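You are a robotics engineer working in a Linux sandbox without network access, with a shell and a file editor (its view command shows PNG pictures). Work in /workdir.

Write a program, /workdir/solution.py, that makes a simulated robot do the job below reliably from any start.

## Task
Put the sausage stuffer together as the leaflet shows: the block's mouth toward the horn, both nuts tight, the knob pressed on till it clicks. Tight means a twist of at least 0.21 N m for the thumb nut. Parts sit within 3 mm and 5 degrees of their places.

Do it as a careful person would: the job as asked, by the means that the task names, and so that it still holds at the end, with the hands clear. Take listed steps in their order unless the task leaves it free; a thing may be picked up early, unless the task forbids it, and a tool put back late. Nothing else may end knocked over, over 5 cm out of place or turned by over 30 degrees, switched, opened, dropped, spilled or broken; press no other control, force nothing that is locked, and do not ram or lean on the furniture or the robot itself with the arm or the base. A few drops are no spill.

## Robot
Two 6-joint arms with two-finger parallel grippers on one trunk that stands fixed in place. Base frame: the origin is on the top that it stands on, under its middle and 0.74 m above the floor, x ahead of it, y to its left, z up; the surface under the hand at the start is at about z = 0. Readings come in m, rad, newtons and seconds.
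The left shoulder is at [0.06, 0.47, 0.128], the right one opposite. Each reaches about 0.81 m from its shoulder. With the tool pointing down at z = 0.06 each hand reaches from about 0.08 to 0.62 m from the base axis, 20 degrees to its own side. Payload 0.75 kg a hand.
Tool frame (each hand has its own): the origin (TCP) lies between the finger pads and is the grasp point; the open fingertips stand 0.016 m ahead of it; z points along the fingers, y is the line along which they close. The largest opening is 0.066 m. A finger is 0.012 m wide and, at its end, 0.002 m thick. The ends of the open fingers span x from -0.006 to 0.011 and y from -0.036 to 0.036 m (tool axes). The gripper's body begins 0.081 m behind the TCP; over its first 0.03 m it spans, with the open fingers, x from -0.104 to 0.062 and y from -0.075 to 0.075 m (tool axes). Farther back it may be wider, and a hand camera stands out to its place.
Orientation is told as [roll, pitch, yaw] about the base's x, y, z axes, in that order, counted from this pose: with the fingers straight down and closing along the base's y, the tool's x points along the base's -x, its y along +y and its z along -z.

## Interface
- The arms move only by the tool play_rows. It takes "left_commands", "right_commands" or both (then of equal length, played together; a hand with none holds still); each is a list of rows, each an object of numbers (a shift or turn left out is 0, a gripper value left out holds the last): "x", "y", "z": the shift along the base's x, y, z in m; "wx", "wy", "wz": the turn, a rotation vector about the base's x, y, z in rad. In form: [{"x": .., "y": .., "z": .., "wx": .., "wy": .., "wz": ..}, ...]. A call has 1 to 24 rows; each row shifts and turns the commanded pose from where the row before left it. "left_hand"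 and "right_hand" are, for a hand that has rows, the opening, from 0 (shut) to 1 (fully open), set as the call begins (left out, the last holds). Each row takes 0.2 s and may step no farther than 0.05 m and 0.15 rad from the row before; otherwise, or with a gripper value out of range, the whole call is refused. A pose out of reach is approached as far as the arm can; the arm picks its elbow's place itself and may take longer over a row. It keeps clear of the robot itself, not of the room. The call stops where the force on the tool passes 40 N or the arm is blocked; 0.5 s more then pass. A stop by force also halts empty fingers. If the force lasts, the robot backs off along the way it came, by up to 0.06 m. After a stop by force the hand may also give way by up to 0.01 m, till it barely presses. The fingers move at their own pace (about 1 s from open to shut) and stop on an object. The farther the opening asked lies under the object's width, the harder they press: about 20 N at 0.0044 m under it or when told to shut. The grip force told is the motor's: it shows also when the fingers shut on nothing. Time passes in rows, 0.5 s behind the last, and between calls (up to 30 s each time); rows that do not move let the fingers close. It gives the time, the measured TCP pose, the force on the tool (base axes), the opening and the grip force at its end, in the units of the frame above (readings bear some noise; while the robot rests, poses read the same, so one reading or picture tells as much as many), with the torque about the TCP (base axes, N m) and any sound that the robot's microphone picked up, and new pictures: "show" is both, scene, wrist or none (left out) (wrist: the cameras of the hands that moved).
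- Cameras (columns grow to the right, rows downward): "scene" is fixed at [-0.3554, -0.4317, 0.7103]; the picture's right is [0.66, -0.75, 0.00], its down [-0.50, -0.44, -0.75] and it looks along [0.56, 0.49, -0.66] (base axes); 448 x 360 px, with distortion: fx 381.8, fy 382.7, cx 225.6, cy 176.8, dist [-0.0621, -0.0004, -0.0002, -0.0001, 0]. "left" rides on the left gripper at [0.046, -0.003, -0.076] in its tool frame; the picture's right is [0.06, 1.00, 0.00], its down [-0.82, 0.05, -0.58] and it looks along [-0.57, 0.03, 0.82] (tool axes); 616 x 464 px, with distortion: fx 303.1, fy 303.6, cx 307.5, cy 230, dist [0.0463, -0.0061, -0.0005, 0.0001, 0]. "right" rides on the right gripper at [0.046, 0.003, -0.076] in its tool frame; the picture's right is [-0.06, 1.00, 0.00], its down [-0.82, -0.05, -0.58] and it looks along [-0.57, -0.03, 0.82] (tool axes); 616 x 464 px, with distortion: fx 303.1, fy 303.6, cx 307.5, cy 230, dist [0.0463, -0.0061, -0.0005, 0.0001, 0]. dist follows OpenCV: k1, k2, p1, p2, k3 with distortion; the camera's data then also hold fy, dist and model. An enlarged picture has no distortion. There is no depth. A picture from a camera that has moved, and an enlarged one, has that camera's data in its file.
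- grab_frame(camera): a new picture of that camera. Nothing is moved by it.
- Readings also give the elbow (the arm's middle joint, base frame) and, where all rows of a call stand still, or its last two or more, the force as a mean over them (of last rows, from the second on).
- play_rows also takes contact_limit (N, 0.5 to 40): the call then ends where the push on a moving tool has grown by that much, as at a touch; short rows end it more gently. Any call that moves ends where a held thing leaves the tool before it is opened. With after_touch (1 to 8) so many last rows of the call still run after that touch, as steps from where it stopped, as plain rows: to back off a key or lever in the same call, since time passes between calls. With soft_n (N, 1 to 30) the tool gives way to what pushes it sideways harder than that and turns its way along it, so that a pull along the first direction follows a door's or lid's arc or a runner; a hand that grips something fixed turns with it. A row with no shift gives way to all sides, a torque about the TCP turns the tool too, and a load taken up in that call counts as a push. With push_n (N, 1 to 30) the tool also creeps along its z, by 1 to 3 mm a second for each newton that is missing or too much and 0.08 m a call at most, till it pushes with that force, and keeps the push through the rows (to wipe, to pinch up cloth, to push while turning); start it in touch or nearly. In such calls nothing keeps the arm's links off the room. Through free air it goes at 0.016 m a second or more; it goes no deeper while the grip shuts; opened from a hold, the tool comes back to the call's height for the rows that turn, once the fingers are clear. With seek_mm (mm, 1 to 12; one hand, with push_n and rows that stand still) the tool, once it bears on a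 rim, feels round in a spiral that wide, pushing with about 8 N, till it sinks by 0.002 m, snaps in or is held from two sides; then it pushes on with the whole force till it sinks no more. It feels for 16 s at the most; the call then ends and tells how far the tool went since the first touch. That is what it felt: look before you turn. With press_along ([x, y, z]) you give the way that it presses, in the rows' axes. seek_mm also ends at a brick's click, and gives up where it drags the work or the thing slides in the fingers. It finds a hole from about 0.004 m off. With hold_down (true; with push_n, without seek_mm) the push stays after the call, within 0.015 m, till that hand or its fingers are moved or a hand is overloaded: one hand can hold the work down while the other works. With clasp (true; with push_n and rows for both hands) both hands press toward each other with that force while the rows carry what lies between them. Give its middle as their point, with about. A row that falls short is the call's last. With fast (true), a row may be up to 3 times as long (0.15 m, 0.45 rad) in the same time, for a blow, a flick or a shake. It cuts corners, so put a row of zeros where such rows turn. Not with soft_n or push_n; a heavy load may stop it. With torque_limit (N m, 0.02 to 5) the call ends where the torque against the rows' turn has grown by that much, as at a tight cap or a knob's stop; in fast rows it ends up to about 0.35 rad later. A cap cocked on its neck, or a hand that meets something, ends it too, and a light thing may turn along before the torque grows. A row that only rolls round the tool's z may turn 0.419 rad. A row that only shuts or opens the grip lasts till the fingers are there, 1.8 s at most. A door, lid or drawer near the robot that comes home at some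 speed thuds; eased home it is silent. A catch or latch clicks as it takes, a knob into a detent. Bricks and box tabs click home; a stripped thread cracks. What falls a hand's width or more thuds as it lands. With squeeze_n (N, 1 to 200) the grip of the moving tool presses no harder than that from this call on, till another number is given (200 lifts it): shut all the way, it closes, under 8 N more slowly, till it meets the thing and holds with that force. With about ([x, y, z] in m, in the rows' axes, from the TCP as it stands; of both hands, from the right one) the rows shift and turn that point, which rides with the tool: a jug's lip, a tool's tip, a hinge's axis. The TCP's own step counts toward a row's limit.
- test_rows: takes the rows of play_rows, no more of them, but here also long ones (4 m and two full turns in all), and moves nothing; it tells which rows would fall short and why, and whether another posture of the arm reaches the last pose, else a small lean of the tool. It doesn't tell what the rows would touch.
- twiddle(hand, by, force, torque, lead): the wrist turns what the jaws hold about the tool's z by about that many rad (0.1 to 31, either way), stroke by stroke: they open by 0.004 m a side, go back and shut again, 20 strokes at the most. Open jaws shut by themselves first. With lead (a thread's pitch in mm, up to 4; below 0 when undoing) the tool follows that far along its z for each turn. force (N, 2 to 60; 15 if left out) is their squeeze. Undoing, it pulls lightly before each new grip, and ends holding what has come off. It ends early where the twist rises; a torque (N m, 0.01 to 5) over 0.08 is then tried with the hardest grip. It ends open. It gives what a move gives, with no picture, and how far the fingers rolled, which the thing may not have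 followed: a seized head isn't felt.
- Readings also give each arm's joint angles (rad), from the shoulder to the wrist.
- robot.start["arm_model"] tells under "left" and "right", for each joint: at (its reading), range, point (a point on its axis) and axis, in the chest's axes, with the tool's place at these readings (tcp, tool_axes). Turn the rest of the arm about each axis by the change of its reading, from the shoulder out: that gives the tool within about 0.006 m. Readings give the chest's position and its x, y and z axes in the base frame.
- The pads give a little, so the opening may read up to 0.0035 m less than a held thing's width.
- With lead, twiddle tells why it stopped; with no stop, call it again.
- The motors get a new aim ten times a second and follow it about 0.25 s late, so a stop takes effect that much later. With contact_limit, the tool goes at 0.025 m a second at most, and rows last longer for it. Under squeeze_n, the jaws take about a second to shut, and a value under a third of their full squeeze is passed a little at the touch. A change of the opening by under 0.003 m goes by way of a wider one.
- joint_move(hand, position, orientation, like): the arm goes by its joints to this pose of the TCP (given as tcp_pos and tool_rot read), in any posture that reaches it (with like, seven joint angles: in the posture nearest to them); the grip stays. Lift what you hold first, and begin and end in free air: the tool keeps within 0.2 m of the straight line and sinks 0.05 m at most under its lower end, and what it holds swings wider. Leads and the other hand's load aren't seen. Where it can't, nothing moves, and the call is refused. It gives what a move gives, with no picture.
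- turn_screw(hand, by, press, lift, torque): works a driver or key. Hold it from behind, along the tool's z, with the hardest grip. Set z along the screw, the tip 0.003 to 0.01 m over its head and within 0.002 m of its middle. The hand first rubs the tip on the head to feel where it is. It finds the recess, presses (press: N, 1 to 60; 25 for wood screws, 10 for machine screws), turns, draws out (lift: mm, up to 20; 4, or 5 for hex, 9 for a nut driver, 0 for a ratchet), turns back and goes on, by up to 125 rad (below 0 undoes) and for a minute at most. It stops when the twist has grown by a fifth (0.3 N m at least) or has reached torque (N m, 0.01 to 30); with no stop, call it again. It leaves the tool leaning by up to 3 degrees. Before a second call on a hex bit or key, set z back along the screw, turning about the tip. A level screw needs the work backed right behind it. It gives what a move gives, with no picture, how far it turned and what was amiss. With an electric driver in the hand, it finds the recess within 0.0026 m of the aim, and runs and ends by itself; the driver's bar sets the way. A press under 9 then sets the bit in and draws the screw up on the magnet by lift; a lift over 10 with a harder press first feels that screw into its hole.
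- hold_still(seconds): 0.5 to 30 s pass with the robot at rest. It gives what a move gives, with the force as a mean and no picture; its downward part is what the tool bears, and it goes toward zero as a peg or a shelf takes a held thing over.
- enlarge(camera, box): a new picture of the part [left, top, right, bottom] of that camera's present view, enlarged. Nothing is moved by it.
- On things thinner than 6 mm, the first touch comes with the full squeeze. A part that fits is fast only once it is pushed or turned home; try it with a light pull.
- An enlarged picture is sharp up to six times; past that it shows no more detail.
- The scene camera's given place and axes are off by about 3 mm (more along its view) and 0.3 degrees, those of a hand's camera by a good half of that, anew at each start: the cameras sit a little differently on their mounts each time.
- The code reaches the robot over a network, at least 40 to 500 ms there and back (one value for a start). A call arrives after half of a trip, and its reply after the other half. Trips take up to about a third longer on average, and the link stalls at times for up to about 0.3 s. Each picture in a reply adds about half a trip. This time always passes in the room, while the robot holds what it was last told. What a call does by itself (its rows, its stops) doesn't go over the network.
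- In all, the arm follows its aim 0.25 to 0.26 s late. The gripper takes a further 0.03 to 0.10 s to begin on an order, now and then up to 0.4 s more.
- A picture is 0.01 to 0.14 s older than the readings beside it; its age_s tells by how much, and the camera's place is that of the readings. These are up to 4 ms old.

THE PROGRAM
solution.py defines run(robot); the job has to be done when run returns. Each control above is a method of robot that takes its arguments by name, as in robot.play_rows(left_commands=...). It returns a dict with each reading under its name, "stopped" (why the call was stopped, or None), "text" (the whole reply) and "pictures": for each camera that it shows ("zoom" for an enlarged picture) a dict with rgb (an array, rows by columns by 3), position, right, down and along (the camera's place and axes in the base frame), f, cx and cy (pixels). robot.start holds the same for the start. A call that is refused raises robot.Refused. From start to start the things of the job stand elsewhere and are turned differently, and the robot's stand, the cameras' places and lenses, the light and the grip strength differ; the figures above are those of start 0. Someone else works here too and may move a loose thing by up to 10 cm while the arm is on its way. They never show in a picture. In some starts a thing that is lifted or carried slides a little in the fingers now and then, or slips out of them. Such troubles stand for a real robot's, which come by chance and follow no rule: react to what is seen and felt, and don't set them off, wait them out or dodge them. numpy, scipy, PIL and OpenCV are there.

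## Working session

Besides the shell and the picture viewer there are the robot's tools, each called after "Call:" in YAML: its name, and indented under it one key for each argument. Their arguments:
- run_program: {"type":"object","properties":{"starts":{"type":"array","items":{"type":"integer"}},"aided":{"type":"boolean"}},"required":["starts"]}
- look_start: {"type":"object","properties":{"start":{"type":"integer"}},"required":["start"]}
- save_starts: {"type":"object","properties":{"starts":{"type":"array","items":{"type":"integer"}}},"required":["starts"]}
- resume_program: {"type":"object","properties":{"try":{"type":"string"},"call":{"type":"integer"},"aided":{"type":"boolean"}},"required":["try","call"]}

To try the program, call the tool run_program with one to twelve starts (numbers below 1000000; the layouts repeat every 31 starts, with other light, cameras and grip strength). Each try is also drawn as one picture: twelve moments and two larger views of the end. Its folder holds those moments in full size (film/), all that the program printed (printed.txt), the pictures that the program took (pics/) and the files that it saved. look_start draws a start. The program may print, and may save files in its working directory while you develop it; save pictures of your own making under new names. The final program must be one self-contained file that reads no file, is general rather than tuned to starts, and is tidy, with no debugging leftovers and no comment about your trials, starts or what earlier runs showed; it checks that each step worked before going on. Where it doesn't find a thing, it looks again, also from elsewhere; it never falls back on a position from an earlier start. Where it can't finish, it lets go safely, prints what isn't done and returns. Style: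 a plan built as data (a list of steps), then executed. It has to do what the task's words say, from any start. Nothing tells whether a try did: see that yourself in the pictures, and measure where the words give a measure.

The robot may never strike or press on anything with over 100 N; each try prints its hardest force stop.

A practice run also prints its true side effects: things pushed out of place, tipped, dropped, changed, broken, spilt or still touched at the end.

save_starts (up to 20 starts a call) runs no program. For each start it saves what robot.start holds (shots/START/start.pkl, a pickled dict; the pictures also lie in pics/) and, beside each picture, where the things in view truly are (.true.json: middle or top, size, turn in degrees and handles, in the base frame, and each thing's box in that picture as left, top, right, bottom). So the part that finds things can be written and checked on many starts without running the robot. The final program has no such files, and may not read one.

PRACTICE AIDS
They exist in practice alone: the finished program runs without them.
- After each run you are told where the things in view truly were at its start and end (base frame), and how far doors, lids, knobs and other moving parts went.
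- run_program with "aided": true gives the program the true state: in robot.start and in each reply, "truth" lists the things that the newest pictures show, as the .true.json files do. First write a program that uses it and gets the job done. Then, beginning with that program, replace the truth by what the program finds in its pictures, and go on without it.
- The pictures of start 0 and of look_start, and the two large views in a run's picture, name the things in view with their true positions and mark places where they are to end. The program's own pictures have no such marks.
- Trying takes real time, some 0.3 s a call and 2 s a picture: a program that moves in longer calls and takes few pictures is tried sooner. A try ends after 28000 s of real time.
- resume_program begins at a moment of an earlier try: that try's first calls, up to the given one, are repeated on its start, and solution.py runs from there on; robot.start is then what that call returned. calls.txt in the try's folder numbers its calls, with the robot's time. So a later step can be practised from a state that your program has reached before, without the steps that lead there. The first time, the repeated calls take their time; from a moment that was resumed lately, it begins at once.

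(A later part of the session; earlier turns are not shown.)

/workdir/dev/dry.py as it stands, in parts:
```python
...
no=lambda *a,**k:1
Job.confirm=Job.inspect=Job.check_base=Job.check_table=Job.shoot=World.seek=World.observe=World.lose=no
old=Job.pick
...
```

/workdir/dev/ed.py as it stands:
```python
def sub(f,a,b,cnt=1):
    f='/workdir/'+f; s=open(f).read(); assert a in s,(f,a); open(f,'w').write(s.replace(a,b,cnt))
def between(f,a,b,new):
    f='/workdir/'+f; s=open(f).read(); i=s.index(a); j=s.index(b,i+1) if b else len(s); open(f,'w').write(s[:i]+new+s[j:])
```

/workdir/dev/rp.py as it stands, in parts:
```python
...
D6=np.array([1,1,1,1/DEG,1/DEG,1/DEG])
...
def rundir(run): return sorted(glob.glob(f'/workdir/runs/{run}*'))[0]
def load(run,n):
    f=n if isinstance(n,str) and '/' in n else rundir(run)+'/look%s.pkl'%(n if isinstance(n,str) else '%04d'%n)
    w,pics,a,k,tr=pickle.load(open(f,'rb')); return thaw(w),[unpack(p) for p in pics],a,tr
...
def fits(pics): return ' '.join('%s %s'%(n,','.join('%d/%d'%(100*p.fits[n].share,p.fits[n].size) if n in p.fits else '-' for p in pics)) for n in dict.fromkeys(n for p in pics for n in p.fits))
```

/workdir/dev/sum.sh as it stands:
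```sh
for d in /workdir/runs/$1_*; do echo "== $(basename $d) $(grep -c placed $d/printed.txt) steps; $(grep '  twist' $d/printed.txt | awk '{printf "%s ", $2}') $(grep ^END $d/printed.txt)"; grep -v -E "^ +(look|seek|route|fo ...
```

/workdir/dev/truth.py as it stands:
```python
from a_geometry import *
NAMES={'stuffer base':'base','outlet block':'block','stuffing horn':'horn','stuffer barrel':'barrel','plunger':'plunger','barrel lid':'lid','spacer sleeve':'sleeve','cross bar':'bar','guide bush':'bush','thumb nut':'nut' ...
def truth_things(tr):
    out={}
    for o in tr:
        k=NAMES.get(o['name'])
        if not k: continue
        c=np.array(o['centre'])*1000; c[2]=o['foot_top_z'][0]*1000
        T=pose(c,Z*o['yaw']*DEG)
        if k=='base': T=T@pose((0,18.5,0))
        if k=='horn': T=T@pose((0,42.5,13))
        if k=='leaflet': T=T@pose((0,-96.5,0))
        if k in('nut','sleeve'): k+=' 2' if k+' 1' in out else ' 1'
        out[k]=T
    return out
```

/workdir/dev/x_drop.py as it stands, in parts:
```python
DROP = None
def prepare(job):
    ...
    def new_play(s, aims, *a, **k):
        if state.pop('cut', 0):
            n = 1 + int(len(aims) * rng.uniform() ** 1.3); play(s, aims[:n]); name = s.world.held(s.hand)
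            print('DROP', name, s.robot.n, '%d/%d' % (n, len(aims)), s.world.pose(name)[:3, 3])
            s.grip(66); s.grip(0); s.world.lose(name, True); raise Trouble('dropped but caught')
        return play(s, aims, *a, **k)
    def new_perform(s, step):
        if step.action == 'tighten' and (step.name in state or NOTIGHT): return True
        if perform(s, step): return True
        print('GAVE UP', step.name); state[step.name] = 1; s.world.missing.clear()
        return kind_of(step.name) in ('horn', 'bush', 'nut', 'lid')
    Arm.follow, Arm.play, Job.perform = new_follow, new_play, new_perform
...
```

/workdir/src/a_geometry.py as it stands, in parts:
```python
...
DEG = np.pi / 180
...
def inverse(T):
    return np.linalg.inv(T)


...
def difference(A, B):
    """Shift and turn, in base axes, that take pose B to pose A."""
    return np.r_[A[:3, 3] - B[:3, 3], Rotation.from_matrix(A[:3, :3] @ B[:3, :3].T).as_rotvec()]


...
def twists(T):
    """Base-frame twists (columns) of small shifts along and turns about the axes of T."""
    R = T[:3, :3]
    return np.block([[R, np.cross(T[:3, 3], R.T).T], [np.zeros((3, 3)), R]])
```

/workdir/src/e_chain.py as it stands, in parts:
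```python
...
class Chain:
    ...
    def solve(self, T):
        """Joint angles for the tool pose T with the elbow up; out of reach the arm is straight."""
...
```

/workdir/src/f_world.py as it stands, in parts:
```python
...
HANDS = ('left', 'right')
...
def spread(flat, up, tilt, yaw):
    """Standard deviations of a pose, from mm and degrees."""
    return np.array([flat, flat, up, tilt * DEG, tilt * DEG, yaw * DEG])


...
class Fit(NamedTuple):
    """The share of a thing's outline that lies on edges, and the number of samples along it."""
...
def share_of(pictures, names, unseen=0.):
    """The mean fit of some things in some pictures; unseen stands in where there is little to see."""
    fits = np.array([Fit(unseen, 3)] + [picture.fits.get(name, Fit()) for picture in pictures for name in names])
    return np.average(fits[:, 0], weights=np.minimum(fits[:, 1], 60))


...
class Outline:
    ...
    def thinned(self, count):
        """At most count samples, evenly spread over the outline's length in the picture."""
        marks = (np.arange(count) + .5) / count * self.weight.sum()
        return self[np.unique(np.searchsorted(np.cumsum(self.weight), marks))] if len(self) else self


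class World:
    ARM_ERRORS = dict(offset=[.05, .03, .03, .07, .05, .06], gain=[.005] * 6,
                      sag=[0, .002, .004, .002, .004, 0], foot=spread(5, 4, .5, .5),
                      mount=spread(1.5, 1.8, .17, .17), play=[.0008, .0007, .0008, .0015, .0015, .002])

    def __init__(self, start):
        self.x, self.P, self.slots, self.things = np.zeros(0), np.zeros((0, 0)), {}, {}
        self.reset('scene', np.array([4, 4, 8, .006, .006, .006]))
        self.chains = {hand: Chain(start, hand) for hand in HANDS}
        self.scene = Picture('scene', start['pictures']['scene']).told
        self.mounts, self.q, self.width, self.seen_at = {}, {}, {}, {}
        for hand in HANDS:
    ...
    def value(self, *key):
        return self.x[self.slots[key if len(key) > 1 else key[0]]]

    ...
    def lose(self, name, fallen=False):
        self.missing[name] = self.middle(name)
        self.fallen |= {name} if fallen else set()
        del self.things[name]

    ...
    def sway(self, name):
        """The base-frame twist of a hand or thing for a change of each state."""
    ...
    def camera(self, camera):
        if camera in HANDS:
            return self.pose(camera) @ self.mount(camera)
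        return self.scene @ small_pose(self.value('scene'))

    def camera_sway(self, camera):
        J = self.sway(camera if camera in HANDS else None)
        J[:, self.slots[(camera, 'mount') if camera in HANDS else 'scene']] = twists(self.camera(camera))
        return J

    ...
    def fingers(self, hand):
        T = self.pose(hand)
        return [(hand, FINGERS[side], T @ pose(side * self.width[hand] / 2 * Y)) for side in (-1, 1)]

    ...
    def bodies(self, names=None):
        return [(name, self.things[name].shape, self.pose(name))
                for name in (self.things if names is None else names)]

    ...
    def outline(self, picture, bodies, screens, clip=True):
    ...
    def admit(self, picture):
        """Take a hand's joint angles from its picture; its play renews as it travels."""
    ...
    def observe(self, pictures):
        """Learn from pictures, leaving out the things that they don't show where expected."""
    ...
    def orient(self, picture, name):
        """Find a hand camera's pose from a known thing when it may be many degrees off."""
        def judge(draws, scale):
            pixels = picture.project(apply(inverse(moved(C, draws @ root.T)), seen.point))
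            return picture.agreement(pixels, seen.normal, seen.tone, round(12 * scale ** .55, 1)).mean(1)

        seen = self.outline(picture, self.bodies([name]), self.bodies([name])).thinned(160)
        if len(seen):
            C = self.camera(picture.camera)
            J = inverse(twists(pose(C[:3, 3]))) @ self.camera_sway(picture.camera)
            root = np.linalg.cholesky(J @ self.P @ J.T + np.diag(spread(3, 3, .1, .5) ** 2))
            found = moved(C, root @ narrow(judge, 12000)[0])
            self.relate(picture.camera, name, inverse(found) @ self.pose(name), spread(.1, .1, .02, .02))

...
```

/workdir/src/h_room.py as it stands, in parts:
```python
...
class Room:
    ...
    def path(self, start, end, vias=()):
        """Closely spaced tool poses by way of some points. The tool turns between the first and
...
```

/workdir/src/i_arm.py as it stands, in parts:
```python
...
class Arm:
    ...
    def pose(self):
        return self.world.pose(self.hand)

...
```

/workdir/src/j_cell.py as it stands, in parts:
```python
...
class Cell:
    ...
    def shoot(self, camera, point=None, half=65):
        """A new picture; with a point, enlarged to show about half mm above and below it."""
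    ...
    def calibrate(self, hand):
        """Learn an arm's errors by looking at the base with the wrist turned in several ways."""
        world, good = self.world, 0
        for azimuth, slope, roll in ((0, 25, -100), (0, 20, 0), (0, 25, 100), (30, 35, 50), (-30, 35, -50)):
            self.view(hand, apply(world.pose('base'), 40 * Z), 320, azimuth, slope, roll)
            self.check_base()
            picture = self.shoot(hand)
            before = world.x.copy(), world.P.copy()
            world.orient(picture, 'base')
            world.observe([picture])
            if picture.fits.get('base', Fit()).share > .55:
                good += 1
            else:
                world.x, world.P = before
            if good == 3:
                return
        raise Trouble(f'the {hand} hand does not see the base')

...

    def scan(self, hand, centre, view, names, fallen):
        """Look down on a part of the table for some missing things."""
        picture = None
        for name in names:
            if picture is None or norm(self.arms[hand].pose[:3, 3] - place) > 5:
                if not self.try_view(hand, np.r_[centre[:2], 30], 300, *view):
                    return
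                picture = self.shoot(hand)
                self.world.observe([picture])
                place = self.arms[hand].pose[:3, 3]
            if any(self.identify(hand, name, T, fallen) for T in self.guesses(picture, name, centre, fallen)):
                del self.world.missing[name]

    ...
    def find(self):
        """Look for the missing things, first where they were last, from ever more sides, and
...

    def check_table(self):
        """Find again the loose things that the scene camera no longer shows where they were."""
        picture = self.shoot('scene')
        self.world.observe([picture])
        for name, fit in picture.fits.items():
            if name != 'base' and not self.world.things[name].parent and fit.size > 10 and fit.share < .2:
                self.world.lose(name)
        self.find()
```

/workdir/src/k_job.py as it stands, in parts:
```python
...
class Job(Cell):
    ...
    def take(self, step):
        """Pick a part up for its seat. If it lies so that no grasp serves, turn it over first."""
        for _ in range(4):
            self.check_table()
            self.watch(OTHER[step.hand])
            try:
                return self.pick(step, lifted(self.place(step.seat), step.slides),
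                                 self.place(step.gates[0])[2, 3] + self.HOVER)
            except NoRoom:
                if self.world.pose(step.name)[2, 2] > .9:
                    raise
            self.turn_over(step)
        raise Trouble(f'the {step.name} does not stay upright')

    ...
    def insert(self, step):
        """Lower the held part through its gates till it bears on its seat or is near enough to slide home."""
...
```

View /workdir/pics/m.png

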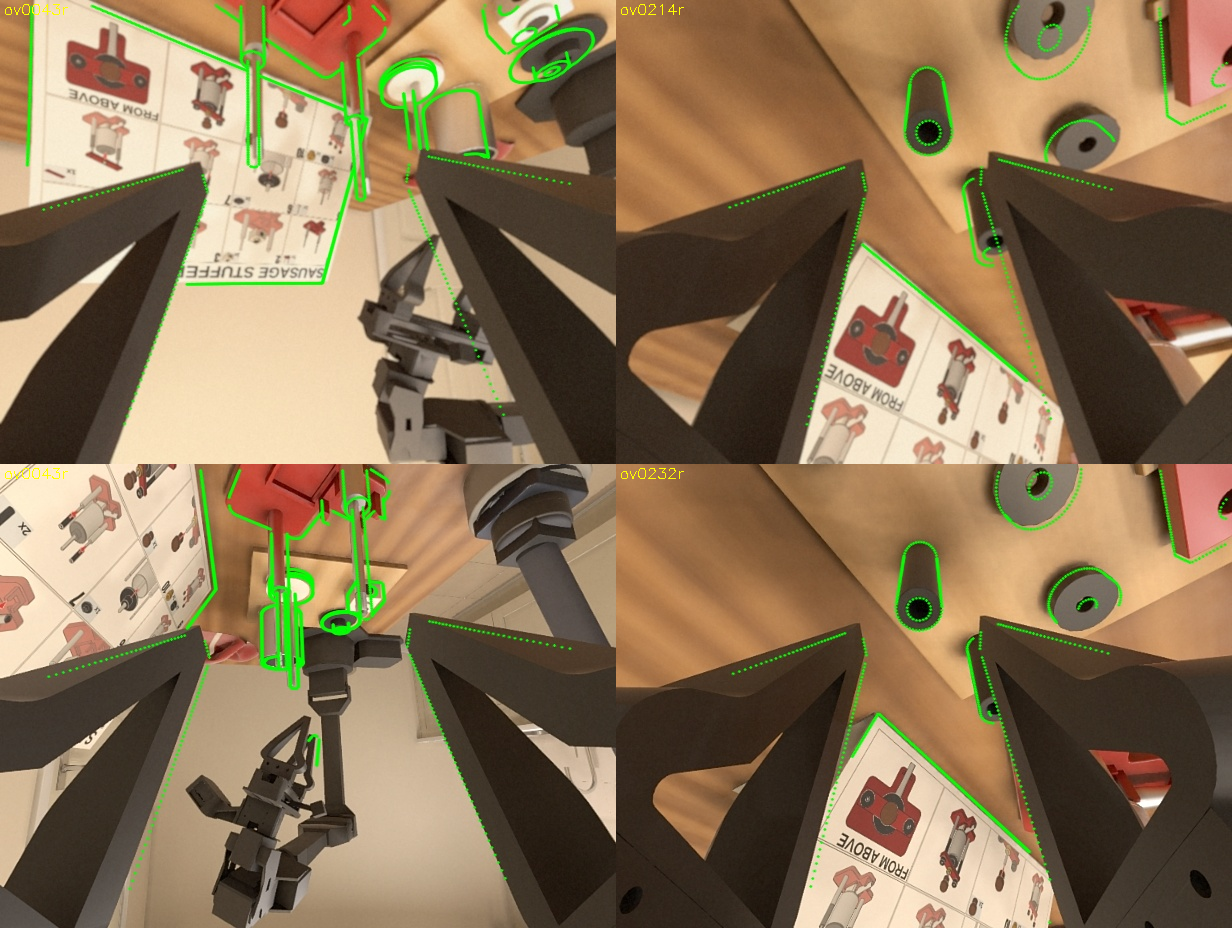

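```bash
cd /workdir; cat > /tmp/a.py <<'E'
import sys; sys.path.insert(0,'/workdir/dev')
from rp import *
for run,ns in (('022_start16',(32,43,77,112)),('022_start19',(43,116)),('022_start18',(43,))):
  for n in ns:
    w,p,a,tr=load(run,n); p=p[0]; h=p.camera; C=w.camera(h)
    J=inverse(twists(pose(C[:3,3])))@w.camera_sway(h); S=J@w.P@J.T
    w.orient(p,'base'); w.observe([p]); d=difference(w.camera(h),C)
    print(run,n,h,'sd',np.sqrt(np.diag(S))*D6,'moved',d*D6,'chi %.1f'%np.sqrt(d@np.linalg.solve(S,d)),fits([p])[:90])
  fs=sorted(glob.glob(rundir(run)+'/look????.pkl'))
  for f in (43,fs[-1]):
    w=load(run,f)[0]
    for h in HANDS: print('   ',h,'off',w.value(h,'offset')/DEG,'sd',np.sqrt(np.diag(w.P))[w.slots[h,'offset']]/DEG,'gain',w.value(h,'gain')*1e3,'sag',w.value(h,'sag')*1e3,'foot',w.value(h,'foot')*D6)
E
python3 /tmp/a.py
```

```text
022_start16 32 right sd [4.1 3.6 1.1 0.3 0.3 0.4] moved [-2.3 -4.5 2.9 -0.3 -0.3 -0.1] chi 3.2 right 34/157 base 68/75
022_start16 43 right sd [4.0 3.4 1.5 0.3 0.3 0.6] moved [6.1 -0.0 1.9 0.2 -0.2 -0.8] chi 2.7 right 37/157 plunger 74/110 barrel 45/59 block 56/42 base 76/216 lid 28/105
022_start16 77 left sd [3.4 3.6 0.7 0.2 0.3 0.4] moved [-2.2 -1.3 0.4 -0.1 0.0 -0.2] chi 1.2 nut 2 71/13 bar 68/28 knob 90/16 nut 1 75/17 left 88/155 horn 50/29 sleeve 2 77/27 block 5
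022_start16 112 right sd [3.8 3.1 0.8 0.2 0.3 0.4] moved [4.1 -0.0 3.0 0.1 -0.1 -0.5] chi 4.8 right 35/157 plunger 64/108 barrel 30/57 block 68/42 horn 44/11 base 58/217 lid 19/103
    left off [-0.7 0.7 -0.4 1.9 0.8 2.0] sd [0.6 0.6 1.0 0.2 0.6 0.3] gain [1.1 -0.8 3.0 -3.2 -0.7 -0.7] sag [0.0 -0.4 -0.7 0.2 -0.3 0.0] foot [1.4 2.7 -0.7 0.1 -0.3 -0.1]
    right off [-0.6 -0.4 -0.0 0.5 2.5 2.8] sd [0.6 0.7 1.0 0.3 0.6 0.3] gain [3.3 1.1 3.6 -4.0 -2.4 -2.6] sag [0.0 0.8 0.7 0.3 0.3 0.0] foot [3.2 -2.9 1.9 0.2 0.5 0.2]
    left off [-0.6 0.4 -0.4 1.6 1.3 2.1] sd [0.5 0.3 0.4 0.1 0.2 0.1] gain [-0.2 -0.9 0.6 -0.8 -2.0 0.6] sag [0.0 0.0 0.2 -0.6 -3.5 0.0] foot [0.2 0.4 0.2 -0.2 -0.2 0.0]
    right off [-0.6 -1.2 -0.1 0.6 2.8 3.1] sd [0.5 0.4 0.5 0.1 0.3 0.2] gain [4.0 2.5 5.8 -3.6 -0.7 -0.0] sag [0.0 1.8 -0.0 0.2 1.7 0.0] foot [4.5 -1.8 0.2 0.2 0.5 0.3]
022_start19 43 right sd [3.8 4.0 1.0 0.3 0.4 0.5] moved [-2.1 0.5 1.8 0.3 0.0 0.4] chi 2.5 right 36/156 plunger 71/88 barrel 55/57 block 59/26 base 83/226 lid 59/42
022_start19 116 right sd [3.5 3.7 0.7 0.2 0.2 0.3] moved [-2.0 0.1 1.9 0.3 0.3 0.4] chi 4.3 right 33/156 plunger 73/89 barrel 64/57 block 91/44 horn 40/26 base 82/205 lid 61/45
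    left off [1.4 0.2 0.0 -4.6 0.1 -0.3] sd [0.6 0.6 1.0 0.2 0.6 0.3] gain [0.1 -0.1 3.3 -2.2 -0.6 -1.1] sag [0.0 -0.1 -1.1 0.2 -0.7 0.0] foot [0.1 -0.7 0.5 0.1 0.2 -0.1]
    right off [-0.5 0.7 0.4 0.9 -1.4 -0.1] sd [0.6 0.7 1.0 0.2 0.6 0.3] gain [2.7 -0.3 4.5 -3.2 -2.4 -0.5] sag [0.0 -0.4 -1.1 0.3 -0.4 0.0] foot [1.6 -1.9 2.1 -0.3 -0.5 0.1]
    left off [1.3 -0.4 -0.3 -4.5 0.5 -0.5] sd [0.4 0.3 0.4 0.0 0.2 0.1] gain [0.3 4.5 1.9 -3.4 -0.8 -1.0] sag [0.0 0.2 0.8 -1.5 -3.4 0.0] foot [0.8 -3.1 -2.5 0.1 0.2 -0.1]
    right off [-0.6 0.4 0.8 0.8 -1.1 -0.4] sd [0.4 0.3 0.3 0.0 0.1 0.1] gain [3.2 3.1 -1.4 -4.0 -2.1 -0.0] sag [0.0 -0.9 0.4 -0.3 -1.7 0.0] foot [0.5 1.4 2.7 0.0 -0.4 0.0]
022_start18 43 right sd [4.0 3.4 1.3 0.3 0.3 0.6] moved [1.3 1.9 2.1 0.3 0.1 0.0] chi 1.7 right 87/156 plunger 74/109 barrel 57/61 block 80/41 base 83/231 lid 33/93
    left off [1.7 0.3 0.1 -5.8 -0.8 -4.1] sd [0.6 0.6 0.9 0.2 0.5 0.3] gain [0.4 -0.6 2.7 -2.3 0.1 -2.2] sag [0.0 -0.4 -0.6 0.2 -0.9 0.0] foot [-1.2 -1.8 -0.6 0.1 -0.0 0.0]
    right off [-0.6 -0.3 -0.2 2.8 -1.0 -4.1] sd [0.6 0.7 1.0 0.2 0.6 0.3] gain [0.6 0.7 1.4 -0.1 -1.5 -0.2] sag [0.0 0.0 -1.3 0.0 0.2 0.0] foot [-0.6 -0.6 1.8 0.1 0.4 -0.1]
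    left off [1.6 -0.1 0.7 -5.6 -0.3 -4.2] sd [0.4 0.2 0.4 0.1 0.2 0.1] gain [-0.2 -0.6 -2.7 2.4 -2.8 0.5] sag [0.0 -0.2 -0.8 -1.2 -5.1 0.0] foot [-0.1 -3.5 -3.5 0.3 -0.0 -0.1]
    right off [-0.6 -0.7 0.3 2.3 -0.9 -4.3] sd [0.4 0.3 0.3 0.0 0.2 0.1] gain [1.7 -0.1 -3.1 -1.2 -2.5 -0.1] sag [0.0 -0.5 -0.7 -0.3 -0.5 0.0] foot [-2.1 1.0 1.8 0.1 0.8 -0.2]/tmp/a.py:12: RuntimeWarning: invalid value encountered in sqrt
  for h in HANDS: print('   ',h,'off',w.value(h,'offset')/DEG,'sd',np.sqrt(np.diag(w.P))[w.slots[h,'offset']]/DEG,'gain',w.value(h,'gain')*1e3,'sag',w.value(h,'sag')*1e3,'foot',w.value(h,'foot')*D6)
```

```bash
cd /workdir; cat > /tmp/e.py <<'E'
import sys; sys.path.insert(0,'/workdir/dev')
from ed import *
sub('src/f_world.py','''        """Find a hand camera's pose from a known thing when it may be many degrees off."""''','''        """Find a hand camera's pose from a thing, or from the hand's fingers, when it may be far off."""''')
sub('src/f_world.py','''        seen = self.outline(picture, self.bodies([name]), self.bodies([name])).thinned(160)
''','''        bodies = self.fingers(name) if name in HANDS else self.bodies([name])
        seen = self.outline(picture, bodies, bodies).thinned(160)
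''')
sub('src/f_world.py','''            J = inverse(twists(pose(C[:3, 3]))) @ self.camera_sway(picture.camera)
            root = np.linalg.cholesky(J @ self.P @ J.T + np.diag(spread(3, 3, .1, .5) ** 2))''','''            J = inverse(twists(pose(C[:3, 3]))) @ (self.camera_sway(picture.camera) - self.sway(name))
            least = spread(.2, .2, .02, .02) if name in HANDS else spread(3, 3, .1, .5)
            root = np.linalg.cholesky(J @ self.P @ J.T + np.diag(least ** 2))''')
sub('src/j_cell.py','''            world.orient(picture, 'base')
''','''            world.orient(picture, hand)
            world.orient(picture, 'base')
''')
E
python3 /tmp/e.py; cat src/d_picture.py | sed -n 30,88p; cat > /tmp/a.py <<'E'
import sys; sys.path.insert(0,'/workdir/dev')
from rp import *
for d in sum((sorted(glob.glob('/workdir/runs/%s*'%r)) for r in sys.argv[1:]),[]):
    fs=[f for f in sorted(glob.glob(d+'/look????.pkl')) if int(f[-8:-4])<25]; out=d[14:]
    for new in (0,1):
        w=None; line=' |'
        for f in fs:
            w0,p,a,tr=load('',f); p=p[0]
            if w is None: w=w0
            w.q,w.width=w0.q,w0.width; w.admit(p); h=p.camera
            if h in HANDS:
                if new: w.orient(p,h)
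                w.orient(p,'base')
            w.observe([p])
            if h in HANDS: line+=' %d,%d'%(100*p.fits[h].share,100*p.fits['base'].share)
        out+=line+' %s%s'%(w.value('left','mount')[:3],w.value('right','mount')[:3])
    print(out,flush=True)
E
python3 /tmp/a.py 022 020 > /tmp/o1 & python3 /tmp/a.py 018 > /tmp/o2; wait; cat /tmp/o1 /tmp/o2
```

```text
    def colours(self, pixels):
        return cv2.remap(self.rgb, pixels.astype(np.float32), None, cv2.INTER_LINEAR,
                         borderMode=cv2.BORDER_REPLICATE)

    def slope(self):
        log = np.log(cv2.GaussianBlur(self.rgb, (0, 0), 1.) + self.floor)
        return (cv2.Sobel(log, -1, 1, 0) + 1j * cv2.Sobel(log, -1, 0, 1)) / 8

    def field(self, tone, blur):
        """Blurred edge directions as complex numbers; for ANY with doubled angle."""
        if tone not in self.fields:
            if tone == ANY:
                field = dot(self.slope, self.slope) / (dot(self.slope, self.slope.conj()) + .04 ** 2)
            else:
                slope = -self.slope @ TONES[tone]
                field = slope * np.abs(slope) / (np.abs(slope) ** 2 + .025 ** 2)
            self.fields[tone] = np.dstack([field.real, field.imag]).astype(np.float32)
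        if (tone, blur) not in self.fields:
            parts = cv2.GaussianBlur(self.fields[tone], (0, 0), blur) * np.float32(np.hypot(1, blur / 2))
            self.fields[tone, blur] = parts.view(np.complex64)[..., 0]
        return self.fields[tone, blur]

    def agreement(self, pixels, normals, tones, blur):
        """How well the picture's edges agree with outline samples (last axis), about -1 to 1."""
        col, row = np.moveaxis(np.clip(pixels + .5, 0, self.size - 1).astype(int), -1, 0)
        way = normals[..., 0] - 1j * normals[..., 1]
        score = np.zeros(col.shape, np.float32)
        for tone in np.unique(tones):
            own = tones == tone
            seen = self.field(tone, blur)[row[..., own], col[..., own]]
            score[..., own] = (seen * way[..., own] ** (2 if tone == ANY else 1)).real
        return np.minimum(score, 1) * self.inside(pixels)

    def edges(self, pixels, normals, tones, reach, count=4):
        """Offsets and strengths of the best edges within reach along each sample's normal."""
        half = int(np.ceil(reach.max())) + 3
        steps = np.arange(-half, half + 1)
        line = pixels[:, None] + steps[:, None] * normals[:, None]
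        across = (normals[:, ::-1] * [1, -1])[:, None]
        profile = np.mean([self.colours(line + s * across) for s in (-1.5, -.5, .5, 1.5)], axis=0)
        slope = -gaussian_filter1d(profile, .9, axis=1, order=1)
        level = gaussian_filter1d(profile, 1.5, axis=1) + self.floor
        mix = TONES[tones][:, None] / level

        def response(shift):
            """Edge response next to each place, judged by the colours at that place."""
            near = np.roll(slope, -shift, axis=1)
            plain = np.linalg.norm(near / level, axis=2) * .6
            return np.where(tones[:, None] == ANY, plain, np.maximum(dot(near, mix), .15 * plain))

        before, here, after = response(-1), response(0), response(1)
        peak = (here > before) & (here >= after) & (np.abs(steps) <= reach[:, None] + .5)
        strength = np.where(peak, here ** 2 / (here ** 2 + .035 ** 2), 0)
        offset = steps + np.clip(.5 * (after - before) / (2 * here - before - after + 1e-9), -1, 1)
        rank = strength * np.exp(-.5 * (steps / reach[:, None]) ** 2)
        best = np.argsort(-rank, axis=1)[:, :count]
        return np.take_along_axis(offset, best, 1), np.take_along_axis(strength, best, 1)
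022_start16 | 97,87 90,88 99,84 29,85 35,82 36,81 [1.0 0.4 -1.4][0.7 0.0 1.1] | 98,88 90,88 99,85 91,86 89,83 98,80 [1.0 0.3 -1.4][-0.9 0.5 5.1]
022_start17 | 93,87 88,86 98,83 96,86 89,87 95,84 [-0.4 -1.1 1.7][-0.5 -0.8 0.1] | 94,87 88,86 98,84 96,86 88,88 95,84 [-0.2 -1.1 1.7][-0.6 -0.9 0.3]
022_start18 | 98,86 89,89 97,87 95,87 88,87 98,84 [-1.0 -1.2 -1.4][-0.9 0.1 1.1] | 98,86 89,89 97,87 95,87 87,87 98,83 [-1.0 -1.1 -1.4][-0.8 0.0 1.1]
022_start19 | 89,90 91,88 96,87 38,90 30,91 34,89 [0.7 -2.0 0.5][0.1 0.2 0.5] | 92,90 94,88 97,87 92,90 93,91 98,88 [0.6 -2.1 0.6][1.0 1.6 1.2]
022_start3 | 97,86 88,86 98,85 94,91 89,91 97,89 [-0.6 -0.9 0.9][-0.2 -0.5 4.0] | 97,86 88,86 98,85 95,90 88,92 98,89 [-0.6 -0.9 1.0][-0.3 -0.6 4.2]
022_start4 | 95,88 89,89 99,86 95,87 91,87 97,86 [-0.8 -1.1 -0.1][-0.6 0.1 -1.2] | 95,88 88,89 99,85 92,87 91,88 97,86 [-0.8 -1.2 0.1][-0.5 0.0 -1.2]
020_start1 | 97,88 88,89 98,86 64,87 57,87 66,86 [1.4 0.8 -0.9][0.5 0.5 -3.1] | 97,88 88,89 98,85 95,87 89,87 94,86 [1.4 0.9 -1.0][-0.2 1.4 -5.5]
020_start11 | 94,86 90,88 99,86 94,83 89,80 97,83 [0.4 -0.6 -2.2][-0.1 -1.1 -0.9] | 94,86 91,88 99,86 94,82 89,81 97,82 [0.4 -0.7 -2.2][-0.1 -1.1 -0.9]
020_start14 | 74,88 90,87 99,86 62,80 [0.9 0.0 3.3][0.4 -0.5 0.8] | 96,88 91,88 99,88 96,81 [0.8 -0.0 3.5][1.3 -1.5 3.9]
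020_start8 | 93,87 91,90 99,87 93,84 87,86 95,85 [2.0 -0.1 -1.5][-0.0 -0.7 -0.2] | 94,87 91,90 99,88 93,84 86,86 95,84 [2.0 -0.1 -1.4][-0.0 -0.8 -0.1]
020_start9 | 94,87 92,89 97,84 95,90 84,89 98,89 [0.3 0.4 -1.7][0.8 -1.3 -0.6] | 94,87 92,89 96,84 95,89 84,89 98,88 [0.4 0.5 -1.7][0.8 -1.2 -0.7]Traceback (most recent call last):
  File "/tmp/a.py", line 15, in <module>
    if h in HANDS: line+=' %d,%d'%(100*p.fits[h].share,100*p.fits['base'].share)
                                       ~~~~~~^^^
KeyError: 'left'
```

```bash
cd /workdir; cat > /tmp/e.py <<'E'
import sys; sys.path.insert(0,'/workdir/dev')
from ed import *
sub('src/f_world.py','mount=spread(1.5, 1.8, .17, .17)','mount=spread(1.5, 2.8, .17, .17)')
sub('src/j_cell.py',"""            if picture.fits.get('base', Fit()).share > .55:
                good += 1""","""            if min(share_of([picture], [name]) for name in ('base', hand)) > .55:
                good += 1""")
sub('src/j_cell.py',"""                picture = self.shoot(hand)
                self.world.observe([picture])
                place =""","""                picture = self.shoot(hand)
                self.check_loose(picture, Fit(.3, 50))
                place =""")
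sub('src/j_cell.py','''    def scan(self, hand''','''    def check_loose(self, picture, poor):
        """Count as missing the loose things whose outline is longer and fits worse than a poor fit."""
        self.world.observe([picture])
        for name, thing in list(self.world.things.items()):
            fit = picture.fits.get(name, Fit())
            if name != 'base' and not thing.parent and fit.size > poor.size and fit.share < poor.share:
                self.world.lose(name)

    def scan(self, hand''')
between('src/j_cell.py','''
    def check_table''',None,'')
sub('src/k_job.py','''            self.check_table()
''','''            self.check_loose(self.shoot('scene'), Fit(.2, 10))
            self.find()
''')
sub('dev/dry.py','Job.check_table','Job.check_loose')
sub('dev/x_drop.py','DROP = None',"DROP = ('lid','sleeve 1','sleeve 2','bar','bush','nut 1','nut 2','knob')")
sub('dev/x_drop.py','len(aims) * rng.uniform() ** 1.3','len(aims) * .5 * rng.uniform()')
sub('dev/x_drop.py',"('horn', 'bush', 'nut', 'lid')","('horn', 'bush', 'nut', 'lid', 'sleeve')")
sub('dev/sum.sh','|placed|','|placed|identify False|')
E
python3 /tmp/e.py; tail -20 src/j_cell.py; python3 dev/mk.py 14 dev/x_drop.py; python3 dev/dry.py 5
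```

```text
    def side(self, hand):
        """The middle of the table between the base and an arm."""
        return (self.world.pose('base')[:3, 3] + self.world.chains[hand].shoulder) / 2

    def find(self):
        """Look for the missing things, first where they were last, from ever more sides, and
        also elsewhere. The hands keep high until all are found."""
        self.world.floor = HIGH
        for attempt, view in enumerate(2 * TOP_VIEWS):
            for hand in HANDS:
                names = [name for name, place in self.world.missing.items()
                         if self.nearest(place) == hand or attempt >= len(TOP_VIEWS)]
                if names:
                    centre = np.mean([self.world.missing[name] for name in names], axis=0)
                    centre = centre if attempt < len(TOP_VIEWS) else self.side(hand)
                    self.scan(hand, centre, view, names, attempt >= 2 or bool(self.world.fallen & set(names)))
        if self.world.missing:
            raise Trouble('not to be seen: ' + ', '.join(self.world.missing))
        self.world.floor = BOARD
2355 lines
START 5 [183.5  32.4   0. ] -92 14
    blo l-30/0=10 hor r0/0=3 bar l0/0=0 plu l0/0=0 lid l0/0=6 sle r-5/0=1 sle r-40/1=10 bar r-10/0=5 bus r-15/0=33 nut r0/0=4 nut r-20/0=8 kno r-15/0=1 
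```

Call:
run_program:
  starts: [16,19,0]
  aided: true

```text
start 16: the program ran to its end; ended at 790 s after 509 calls; force stops 1, the hardest at 51 N; side effects: none; picture: runs/024_start16/film.png
truly, at the start (base frame, m): stuffer base middle [0.18, 0.046, 0.1], turned -95.0 degrees; outlet block middle [0.075, 0.215, 0.031], turned 0.0 degrees; stuffing horn middle [0.052, -0.23, 0.027], turned -2.0 degrees; stuffer barrel middle [0.202, 0.325, 0.06], turned -90.0 degrees; plunger middle [0.202, 0.215, 0.098], turned -90.0 degrees; barrel lid middle [0.08, 0.325, 0.023], turned -90.0 degrees; spacer sleeve middle [0.231, -0.169, 0.04], turned -92.0 degrees; spacer sleeve middle [0.229, -0.234, 0.04], turned -92.0 degrees; cross bar middle [0.107, -0.239, 0.024], turned -92.0 degrees; guide bush middle [0.226, -0.304, 0.021], turned -92.0 degrees; thumb nut middle [0.171, -0.166, 0.019], turned 88.0 degrees; thumb nut middle [0.169, -0.231, 0.019], turned 88.0 degrees; palm knob middle [0.163, -0.301, 0.031], turned 88.0 degrees; sausage stuffer leaflet middle [0.415, 0.051, 0.133], turned -86.0 degrees; blue dish cloth middle [0.331, -0.522, 0.019], its own corners [[0.221, -0.568, 0.006], [0.315, -0.485, 0.001], [0.454, -0.451, 0.001], [0.329, -0.576, 0.001]], 34% lying open; fittings board middle [0.143, -0.24, 0.014], turned -92.0 degrees
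truly, at the end (base frame, m): stuffer base middle [0.17, 0.048, 0.1], turned -89.0 degrees; outlet block middle [0.189, 0.048, 0.037], turned -89.0 degrees; stuffing horn middle [0.125, -0.028, 0.019], turned -74.0 degrees; stuffer barrel middle [0.189, 0.048, 0.1], turned -120.0 degrees; plunger middle [0.19, 0.049, 0.146], turned -87.0 degrees; barrel lid middle [0.189, 0.048, 0.157], turned -66.0 degrees; spacer sleeve middle [0.236, 0.089, 0.024], turned 6.0 degrees; spacer sleeve middle [0.189, -0.016, 0.14], turned -98.0 degrees; cross bar middle [0.107, -0.239, 0.024], turned -92.0 degrees; guide bush middle [0.226, -0.304, 0.021], turned -92.0 degrees; thumb nut middle [0.171, -0.167, 0.019], turned 88.0 degrees; thumb nut middle [0.168, -0.231, 0.019], turned 99.0 degrees; palm knob middle [0.158, -0.305, 0.031], turned 73.0 degrees; fittings board middle [0.143, -0.241, 0.014], turned -92.0 degrees; barrel board middle [0.14, 0.27, 0.005], turned -90.0 degrees; sausage stuffer leaflet middle [0.415, 0.051, 0.133], turned -86.0 degrees

start 19: the program ran to its end; ended at 632 s after 441 calls; force stops 0; side effects: none; picture: runs/024_start19/film.png
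truly, at the start (base frame, m): stuffer base middle [0.207, 0.038, 0.1], turned -107.0 degrees; outlet block middle [0.078, 0.22, 0.031], turned 1.0 degrees; stuffing horn middle [0.059, -0.23, 0.027], turned 3.0 degrees; stuffer barrel middle [0.203, 0.333, 0.06], turned -89.0 degrees; plunger middle [0.205, 0.223, 0.098], turned -89.0 degrees; barrel lid middle [0.081, 0.33, 0.023], turned -89.0 degrees; spacer sleeve middle [0.232, -0.154, 0.04], turned -87.0 degrees; spacer sleeve middle [0.235, -0.219, 0.04], turned -87.0 degrees; cross bar middle [0.115, -0.234, 0.024], turned -87.0 degrees; guide bush middle [0.238, -0.289, 0.021], turned -87.0 degrees; thumb nut middle [0.172, -0.157, 0.019], turned 93.0 degrees; thumb nut middle [0.175, -0.222, 0.019], turned 93.0 degrees; palm knob middle [0.175, -0.292, 0.031], turned 93.0 degrees; sausage stuffer leaflet middle [0.424, 0.073, 0.133], turned -89.0 degrees; fittings board middle [0.151, -0.233, 0.014], turned -87.0 degrees; blue dish cloth middle [0.331, -0.522, 0.019], its own corners [[0.221, -0.568, 0.006], [0.315, -0.485, 0.001], [0.454, -0.451, 0.001], [0.329, -0.577, 0.001]], 34% lying open
truly, at the end (base frame, m): stuffer base middle [0.207, 0.038, 0.1], turned -107.0 degrees; outlet block middle [0.225, 0.033, 0.037], turned -108.0 degrees; stuffing horn middle [0.161, 0.052, 0.035], turned -107.0 degrees; stuffer barrel middle [0.225, 0.033, 0.1], turned -123.0 degrees; plunger middle [0.224, 0.034, 0.146], turned -92.0 degrees; barrel lid middle [0.224, 0.033, 0.157], turned -123.0 degrees; spacer sleeve middle [0.286, -0.058, 0.008], turned -173.0 degrees; spacer sleeve middle [0.205, -0.028, 0.14], turned 72.0 degrees; cross bar middle [0.131, -0.165, 0.021], turned -91.0 degrees; guide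 bush middle [0.238, -0.289, 0.021], turned -87.0 degrees; thumb nut middle [0.172, -0.157, 0.019], turned 93.0 degrees; thumb nut middle [0.175, -0.222, 0.019], turned 91.0 degrees; palm knob middle [0.175, -0.292, 0.031], turned 93.0 degrees; fittings board middle [0.151, -0.233, 0.014], turned -87.0 degrees; barrel board middle [0.142, 0.276, 0.005], turned -89.0 degrees; sausage stuffer leaflet middle [0.424, 0.073, 0.133], turned -89.0 degrees

start 0: the program ran to its end; ended at 1366 s after 851 calls; force stops 0; side effects: none; picture: runs/024_start0/film.png
truly, at the start (base frame, m): stuffer base middle [0.195, 0.035, 0.1], turned -104.0 degrees; outlet block middle [0.075, 0.215, 0.031], turned 0.0 degrees; stuffing horn middle [0.071, -0.249, 0.027], turned 7.0 degrees; stuffer barrel middle [0.202, 0.325, 0.06], turned -90.0 degrees; plunger middle [0.202, 0.215, 0.098], turned -90.0 degrees; barrel lid middle [0.08, 0.325, 0.023], turned -90.0 degrees; spacer sleeve middle [0.238, -0.158, 0.04], turned -83.0 degrees; spacer sleeve middle [0.246, -0.223, 0.04], turned -83.0 degrees; cross bar middle [0.127, -0.248, 0.024], turned -83.0 degrees; guide bush middle [0.255, -0.292, 0.021], turned -83.0 degrees; thumb nut middle [0.178, -0.166, 0.019], turned 97.0 degrees; thumb nut middle [0.187, -0.23, 0.019], turned 97.0 degrees; palm knob middle [0.192, -0.3, 0.031], turned 97.0 degrees; sausage stuffer leaflet middle [0.414, 0.072, 0.133], turned -91.0 degrees; fittings board middle [0.163, -0.243, 0.014], turned -83.0 degrees; barrel board middle [0.14, 0.27, 0.005], turned -90.0 degrees
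truly, at the end (base frame, m): stuffer base middle [0.195, 0.035, 0.1], turned -104.0 degrees; outlet block middle [0.213, 0.031, 0.037], turned -104.0 degrees; stuffing horn middle [0.149, 0.046, 0.035], turned -104.0 degrees; stuffer barrel middle [0.212, 0.031, 0.1], turned -76.0 degrees; plunger middle [0.212, 0.031, 0.146], turned -104.0 degrees; barrel lid middle [0.212, 0.031, 0.157], turned -106.0 degrees; spacer sleeve middle [0.26, -0.084, 0.008], turned 88.0 degrees; spacer sleeve middle [0.263, -0.214, 0.018], turned 73.0 degrees; cross bar middle [0.213, 0.031, 0.176], turned 76.0 degrees; guide bush middle [0.213, 0.031, 0.183], turned -79.0 degrees; thumb nut middle [0.223, 0.076, 0.199], turned -125.0 degrees; thumb nut middle [0.198, -0.031, 0.191], turned -128.0 degrees; palm knob middle [0.213, 0.03, 0.239], turned 30.0 degrees; sausage stuffer leaflet middle [0.414, 0.072, 0.133], turned -91.0 degrees; barrel board middle [0.14, 0.27, 0.005], turned -90.0 degrees; fittings board middle [0.163, -0.244, 0.014], turned -83.0 degrees
```

```bash
cd /workdir; bash dev/sum.sh 024 130 70 | grep -v -E "has slipped out|thud" | uniq -c | cut -c5-
```

```text
  1 == 024_start0 14 steps;  END t 1365.3 cpu 580
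  1       ! 124 play_rows ['stopped in row 8 (left hand): the held thing left the tool; the commanded pose is now the measured one'] 
  1     identify True barrel [-0.0 0.0 1.0 126.1 278.9 10.4]
  1 DROP lid 224 7/17 [129.6 191.0 165.0]
  1     identify True lid [-0.0 0.0 1.0 128.5 185.9 10.3]
  1 DROP sleeve 1 297 2/11 [233.5 -189.2 84.9]
  1     identify True sleeve 1 [-1.0 0.2 -0.0 289.6 -219.1 19.3]
  1 fit sleeve 1: the right hand has no room to handle the sleeve 1
  1 fit sleeve 1: the left hand has no room to handle the sleeve 1
  1 fit sleeve 1: the right hand has no room to handle the sleeve 1
  1 fit sleeve 1: the left hand has no room to handle the sleeve 1
  1 fit sleeve 1: the right hand has no room to handle the sleeve 1
  1 GAVE UP sleeve 1
  1 DROP sleeve 2 360 1/14 [234.1 -158.4 70.2]
  1     identify True sleeve 2 [0.3 0.9 -0.2 234.4 -137.4 22.5]
  1 fit sleeve 2: the right hand has no room to handle the sleeve 2
  1 fit sleeve 2: the left hand has no room to handle the sleeve 2
  1 fit sleeve 2: the right hand has no room to handle the sleeve 2
  1 fit sleeve 2: the left hand has no room to handle the sleeve 2
  1 fit sleeve 2: the right hand has no room to handle the sleeve 2
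  1 GAVE UP sleeve 2
  1 DROP bar 423 3/15 [126.2 -219.1 129.2]
  1     identify True bar [-0.0 -0.0 1.0 127.0 -216.4 14.2]
  1 DROP bush 493 5/15 [232.8 -176.3 139.3]
  1     identify True bush [0.0 0.0 1.0 231.9 -178.5 11.6]
  1 DROP nut 1 565 4/11 [187.5 -155.9 132.5]
  1     identify True nut 1 [-0.1 0.1 1.0 243.9 -138.0 9.7]
  1     identify True sleeve 2 [0.0 1.0 -0.0 254.8 -114.4 9.9]
  1 DROP nut 2 657 8/16 [207.6 -51.4 217.5]
  1     identify True nut 2 [-0.1 0.0 1.0 321.6 -224.3 -4.2]
  1 fit nut 2: the nut 2 is not in its place
  1     identify True nut 2 [1.0 -0.0 0.2 247.2 -90.7 5.4]
  1 fit nut 2: the right hand has no room to handle the nut 2
  1 fit nut 2: the left hand has no room to handle the nut 2
  1 fit nut 2: the right hand has no room to handle the nut 2
  1 fit nut 2: the left hand has no room to handle the nut 2
  1 GAVE UP nut 2
  1 DROP knob 802 3/15 [195.9 -232.7 102.1]
  1     identify True knob [-0.9 0.3 0.0 339.1 -269.5 17.7]
  1 == 024_start16 7 steps;  END t 790.1 cpu 252
  1       ! 95 play_rows ['stopped in row 15 (right hand): the held thing left the tool; the commanded pose is now the measured one'] 
  1     identify True horn [-0.2 0.0 1.0 166.4 -30.7 22.5]
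  1       ! 121 play_rows ['stopped in row 4 (right hand): the force on the tool passed its limit at 51 N (the readings are from after
  1 fit horn: the right hand was stopped on its way
  1 fit horn: the right hand has no room to handle the horn
  1 fit horn: the left hand has no room to handle the horn
  1 fit horn: the right hand has no room to handle the horn
  1 fit horn: the left hand has no room to handle the horn
  1 GAVE UP horn
  1 DROP lid 230 3/14 [101.9 266.4 98.1]
  1     identify True lid [-0.0 -0.0 1.0 101.4 266.3 11.3]
  1 DROP sleeve 1 302 1/11 [226.0 -218.0 62.3]
  1     identify True sleeve 1 [-0.0 -0.0 1.0 226.6 -218.9 10.8]
  1 DROP sleeve 2 368 14/37 [262.9 -134.8 250.1]
  1     identify True sleeve 2 [-0.4 0.9 -0.4 214.7 -305.3 40.6]
  1 fit sleeve 2: the sleeve 2 is not in its place
  3 fit sleeve 2: the stuffer is no longer where it was
  1 fit sleeve 2: the sleeve 2 needs a new grasp
  1 GAVE UP sleeve 2
  1 FAILED 509 KeyError('sleeve 2')
  1 Traceback (most recent call last):
  1   File "solution.py", line 2326, in run
  1                                                                                   ~~~~~~~~~~~~~~^^^^^^^^^^^
  1   File "solution.py", line 820, in pose
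  1     thing = self.things[name]
  1             ~~~~~~~~~~~^^^^^^
  1 KeyError: 'sleeve 2'
  1 == 024_start19 7 steps;  END t 632.1 cpu 216
  1 DROP lid 184 7/15 [155.7 176.7 179.1]
  1     identify True lid [-0.0 0.0 1.0 158.4 177.9 10.7]
  1 DROP sleeve 1 259 3/11 [225.4 -164.5 108.8]
  1     identify True sleeve 1 [0.4 0.9 -0.0 209.1 -217.7 18.4]
  1 DROP sleeve 2 329 7/13 [279.1 -20.3 217.6]
  1     identify True sleeve 2 [-0.1 1.0 -0.0 289.1 -88.5 11.1]
  1 fit sleeve 2: the right hand has no room to handle the sleeve 2
  1 fit sleeve 2: the left hand has no room to handle the sleeve 2
  1 fit sleeve 2: the right hand has no room to handle the sleeve 2
  1 fit sleeve 2: the left hand has no room to handle the sleeve 2
  1 fit sleeve 2: the right hand has no room to handle the sleeve 2
  1 GAVE UP sleeve 2
  1 DROP bar 389 3/15 [132.5 -170.2 108.2]
  1     identify True bar [-0.0 0.1 1.0 131.6 -164.9 15.6]
  1 fit bar: the right hand has no room to handle the bar
  1 fit bar: the left hand has no room to handle the bar
  1 fit bar: the right hand has no room to handle the bar
  1 fit bar: the left hand has no room to handle the bar
  1 fit bar: the right hand has no room to handle the bar
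  1 GAVE UP bar
  1 FAILED 441 Trouble('gave up')
```

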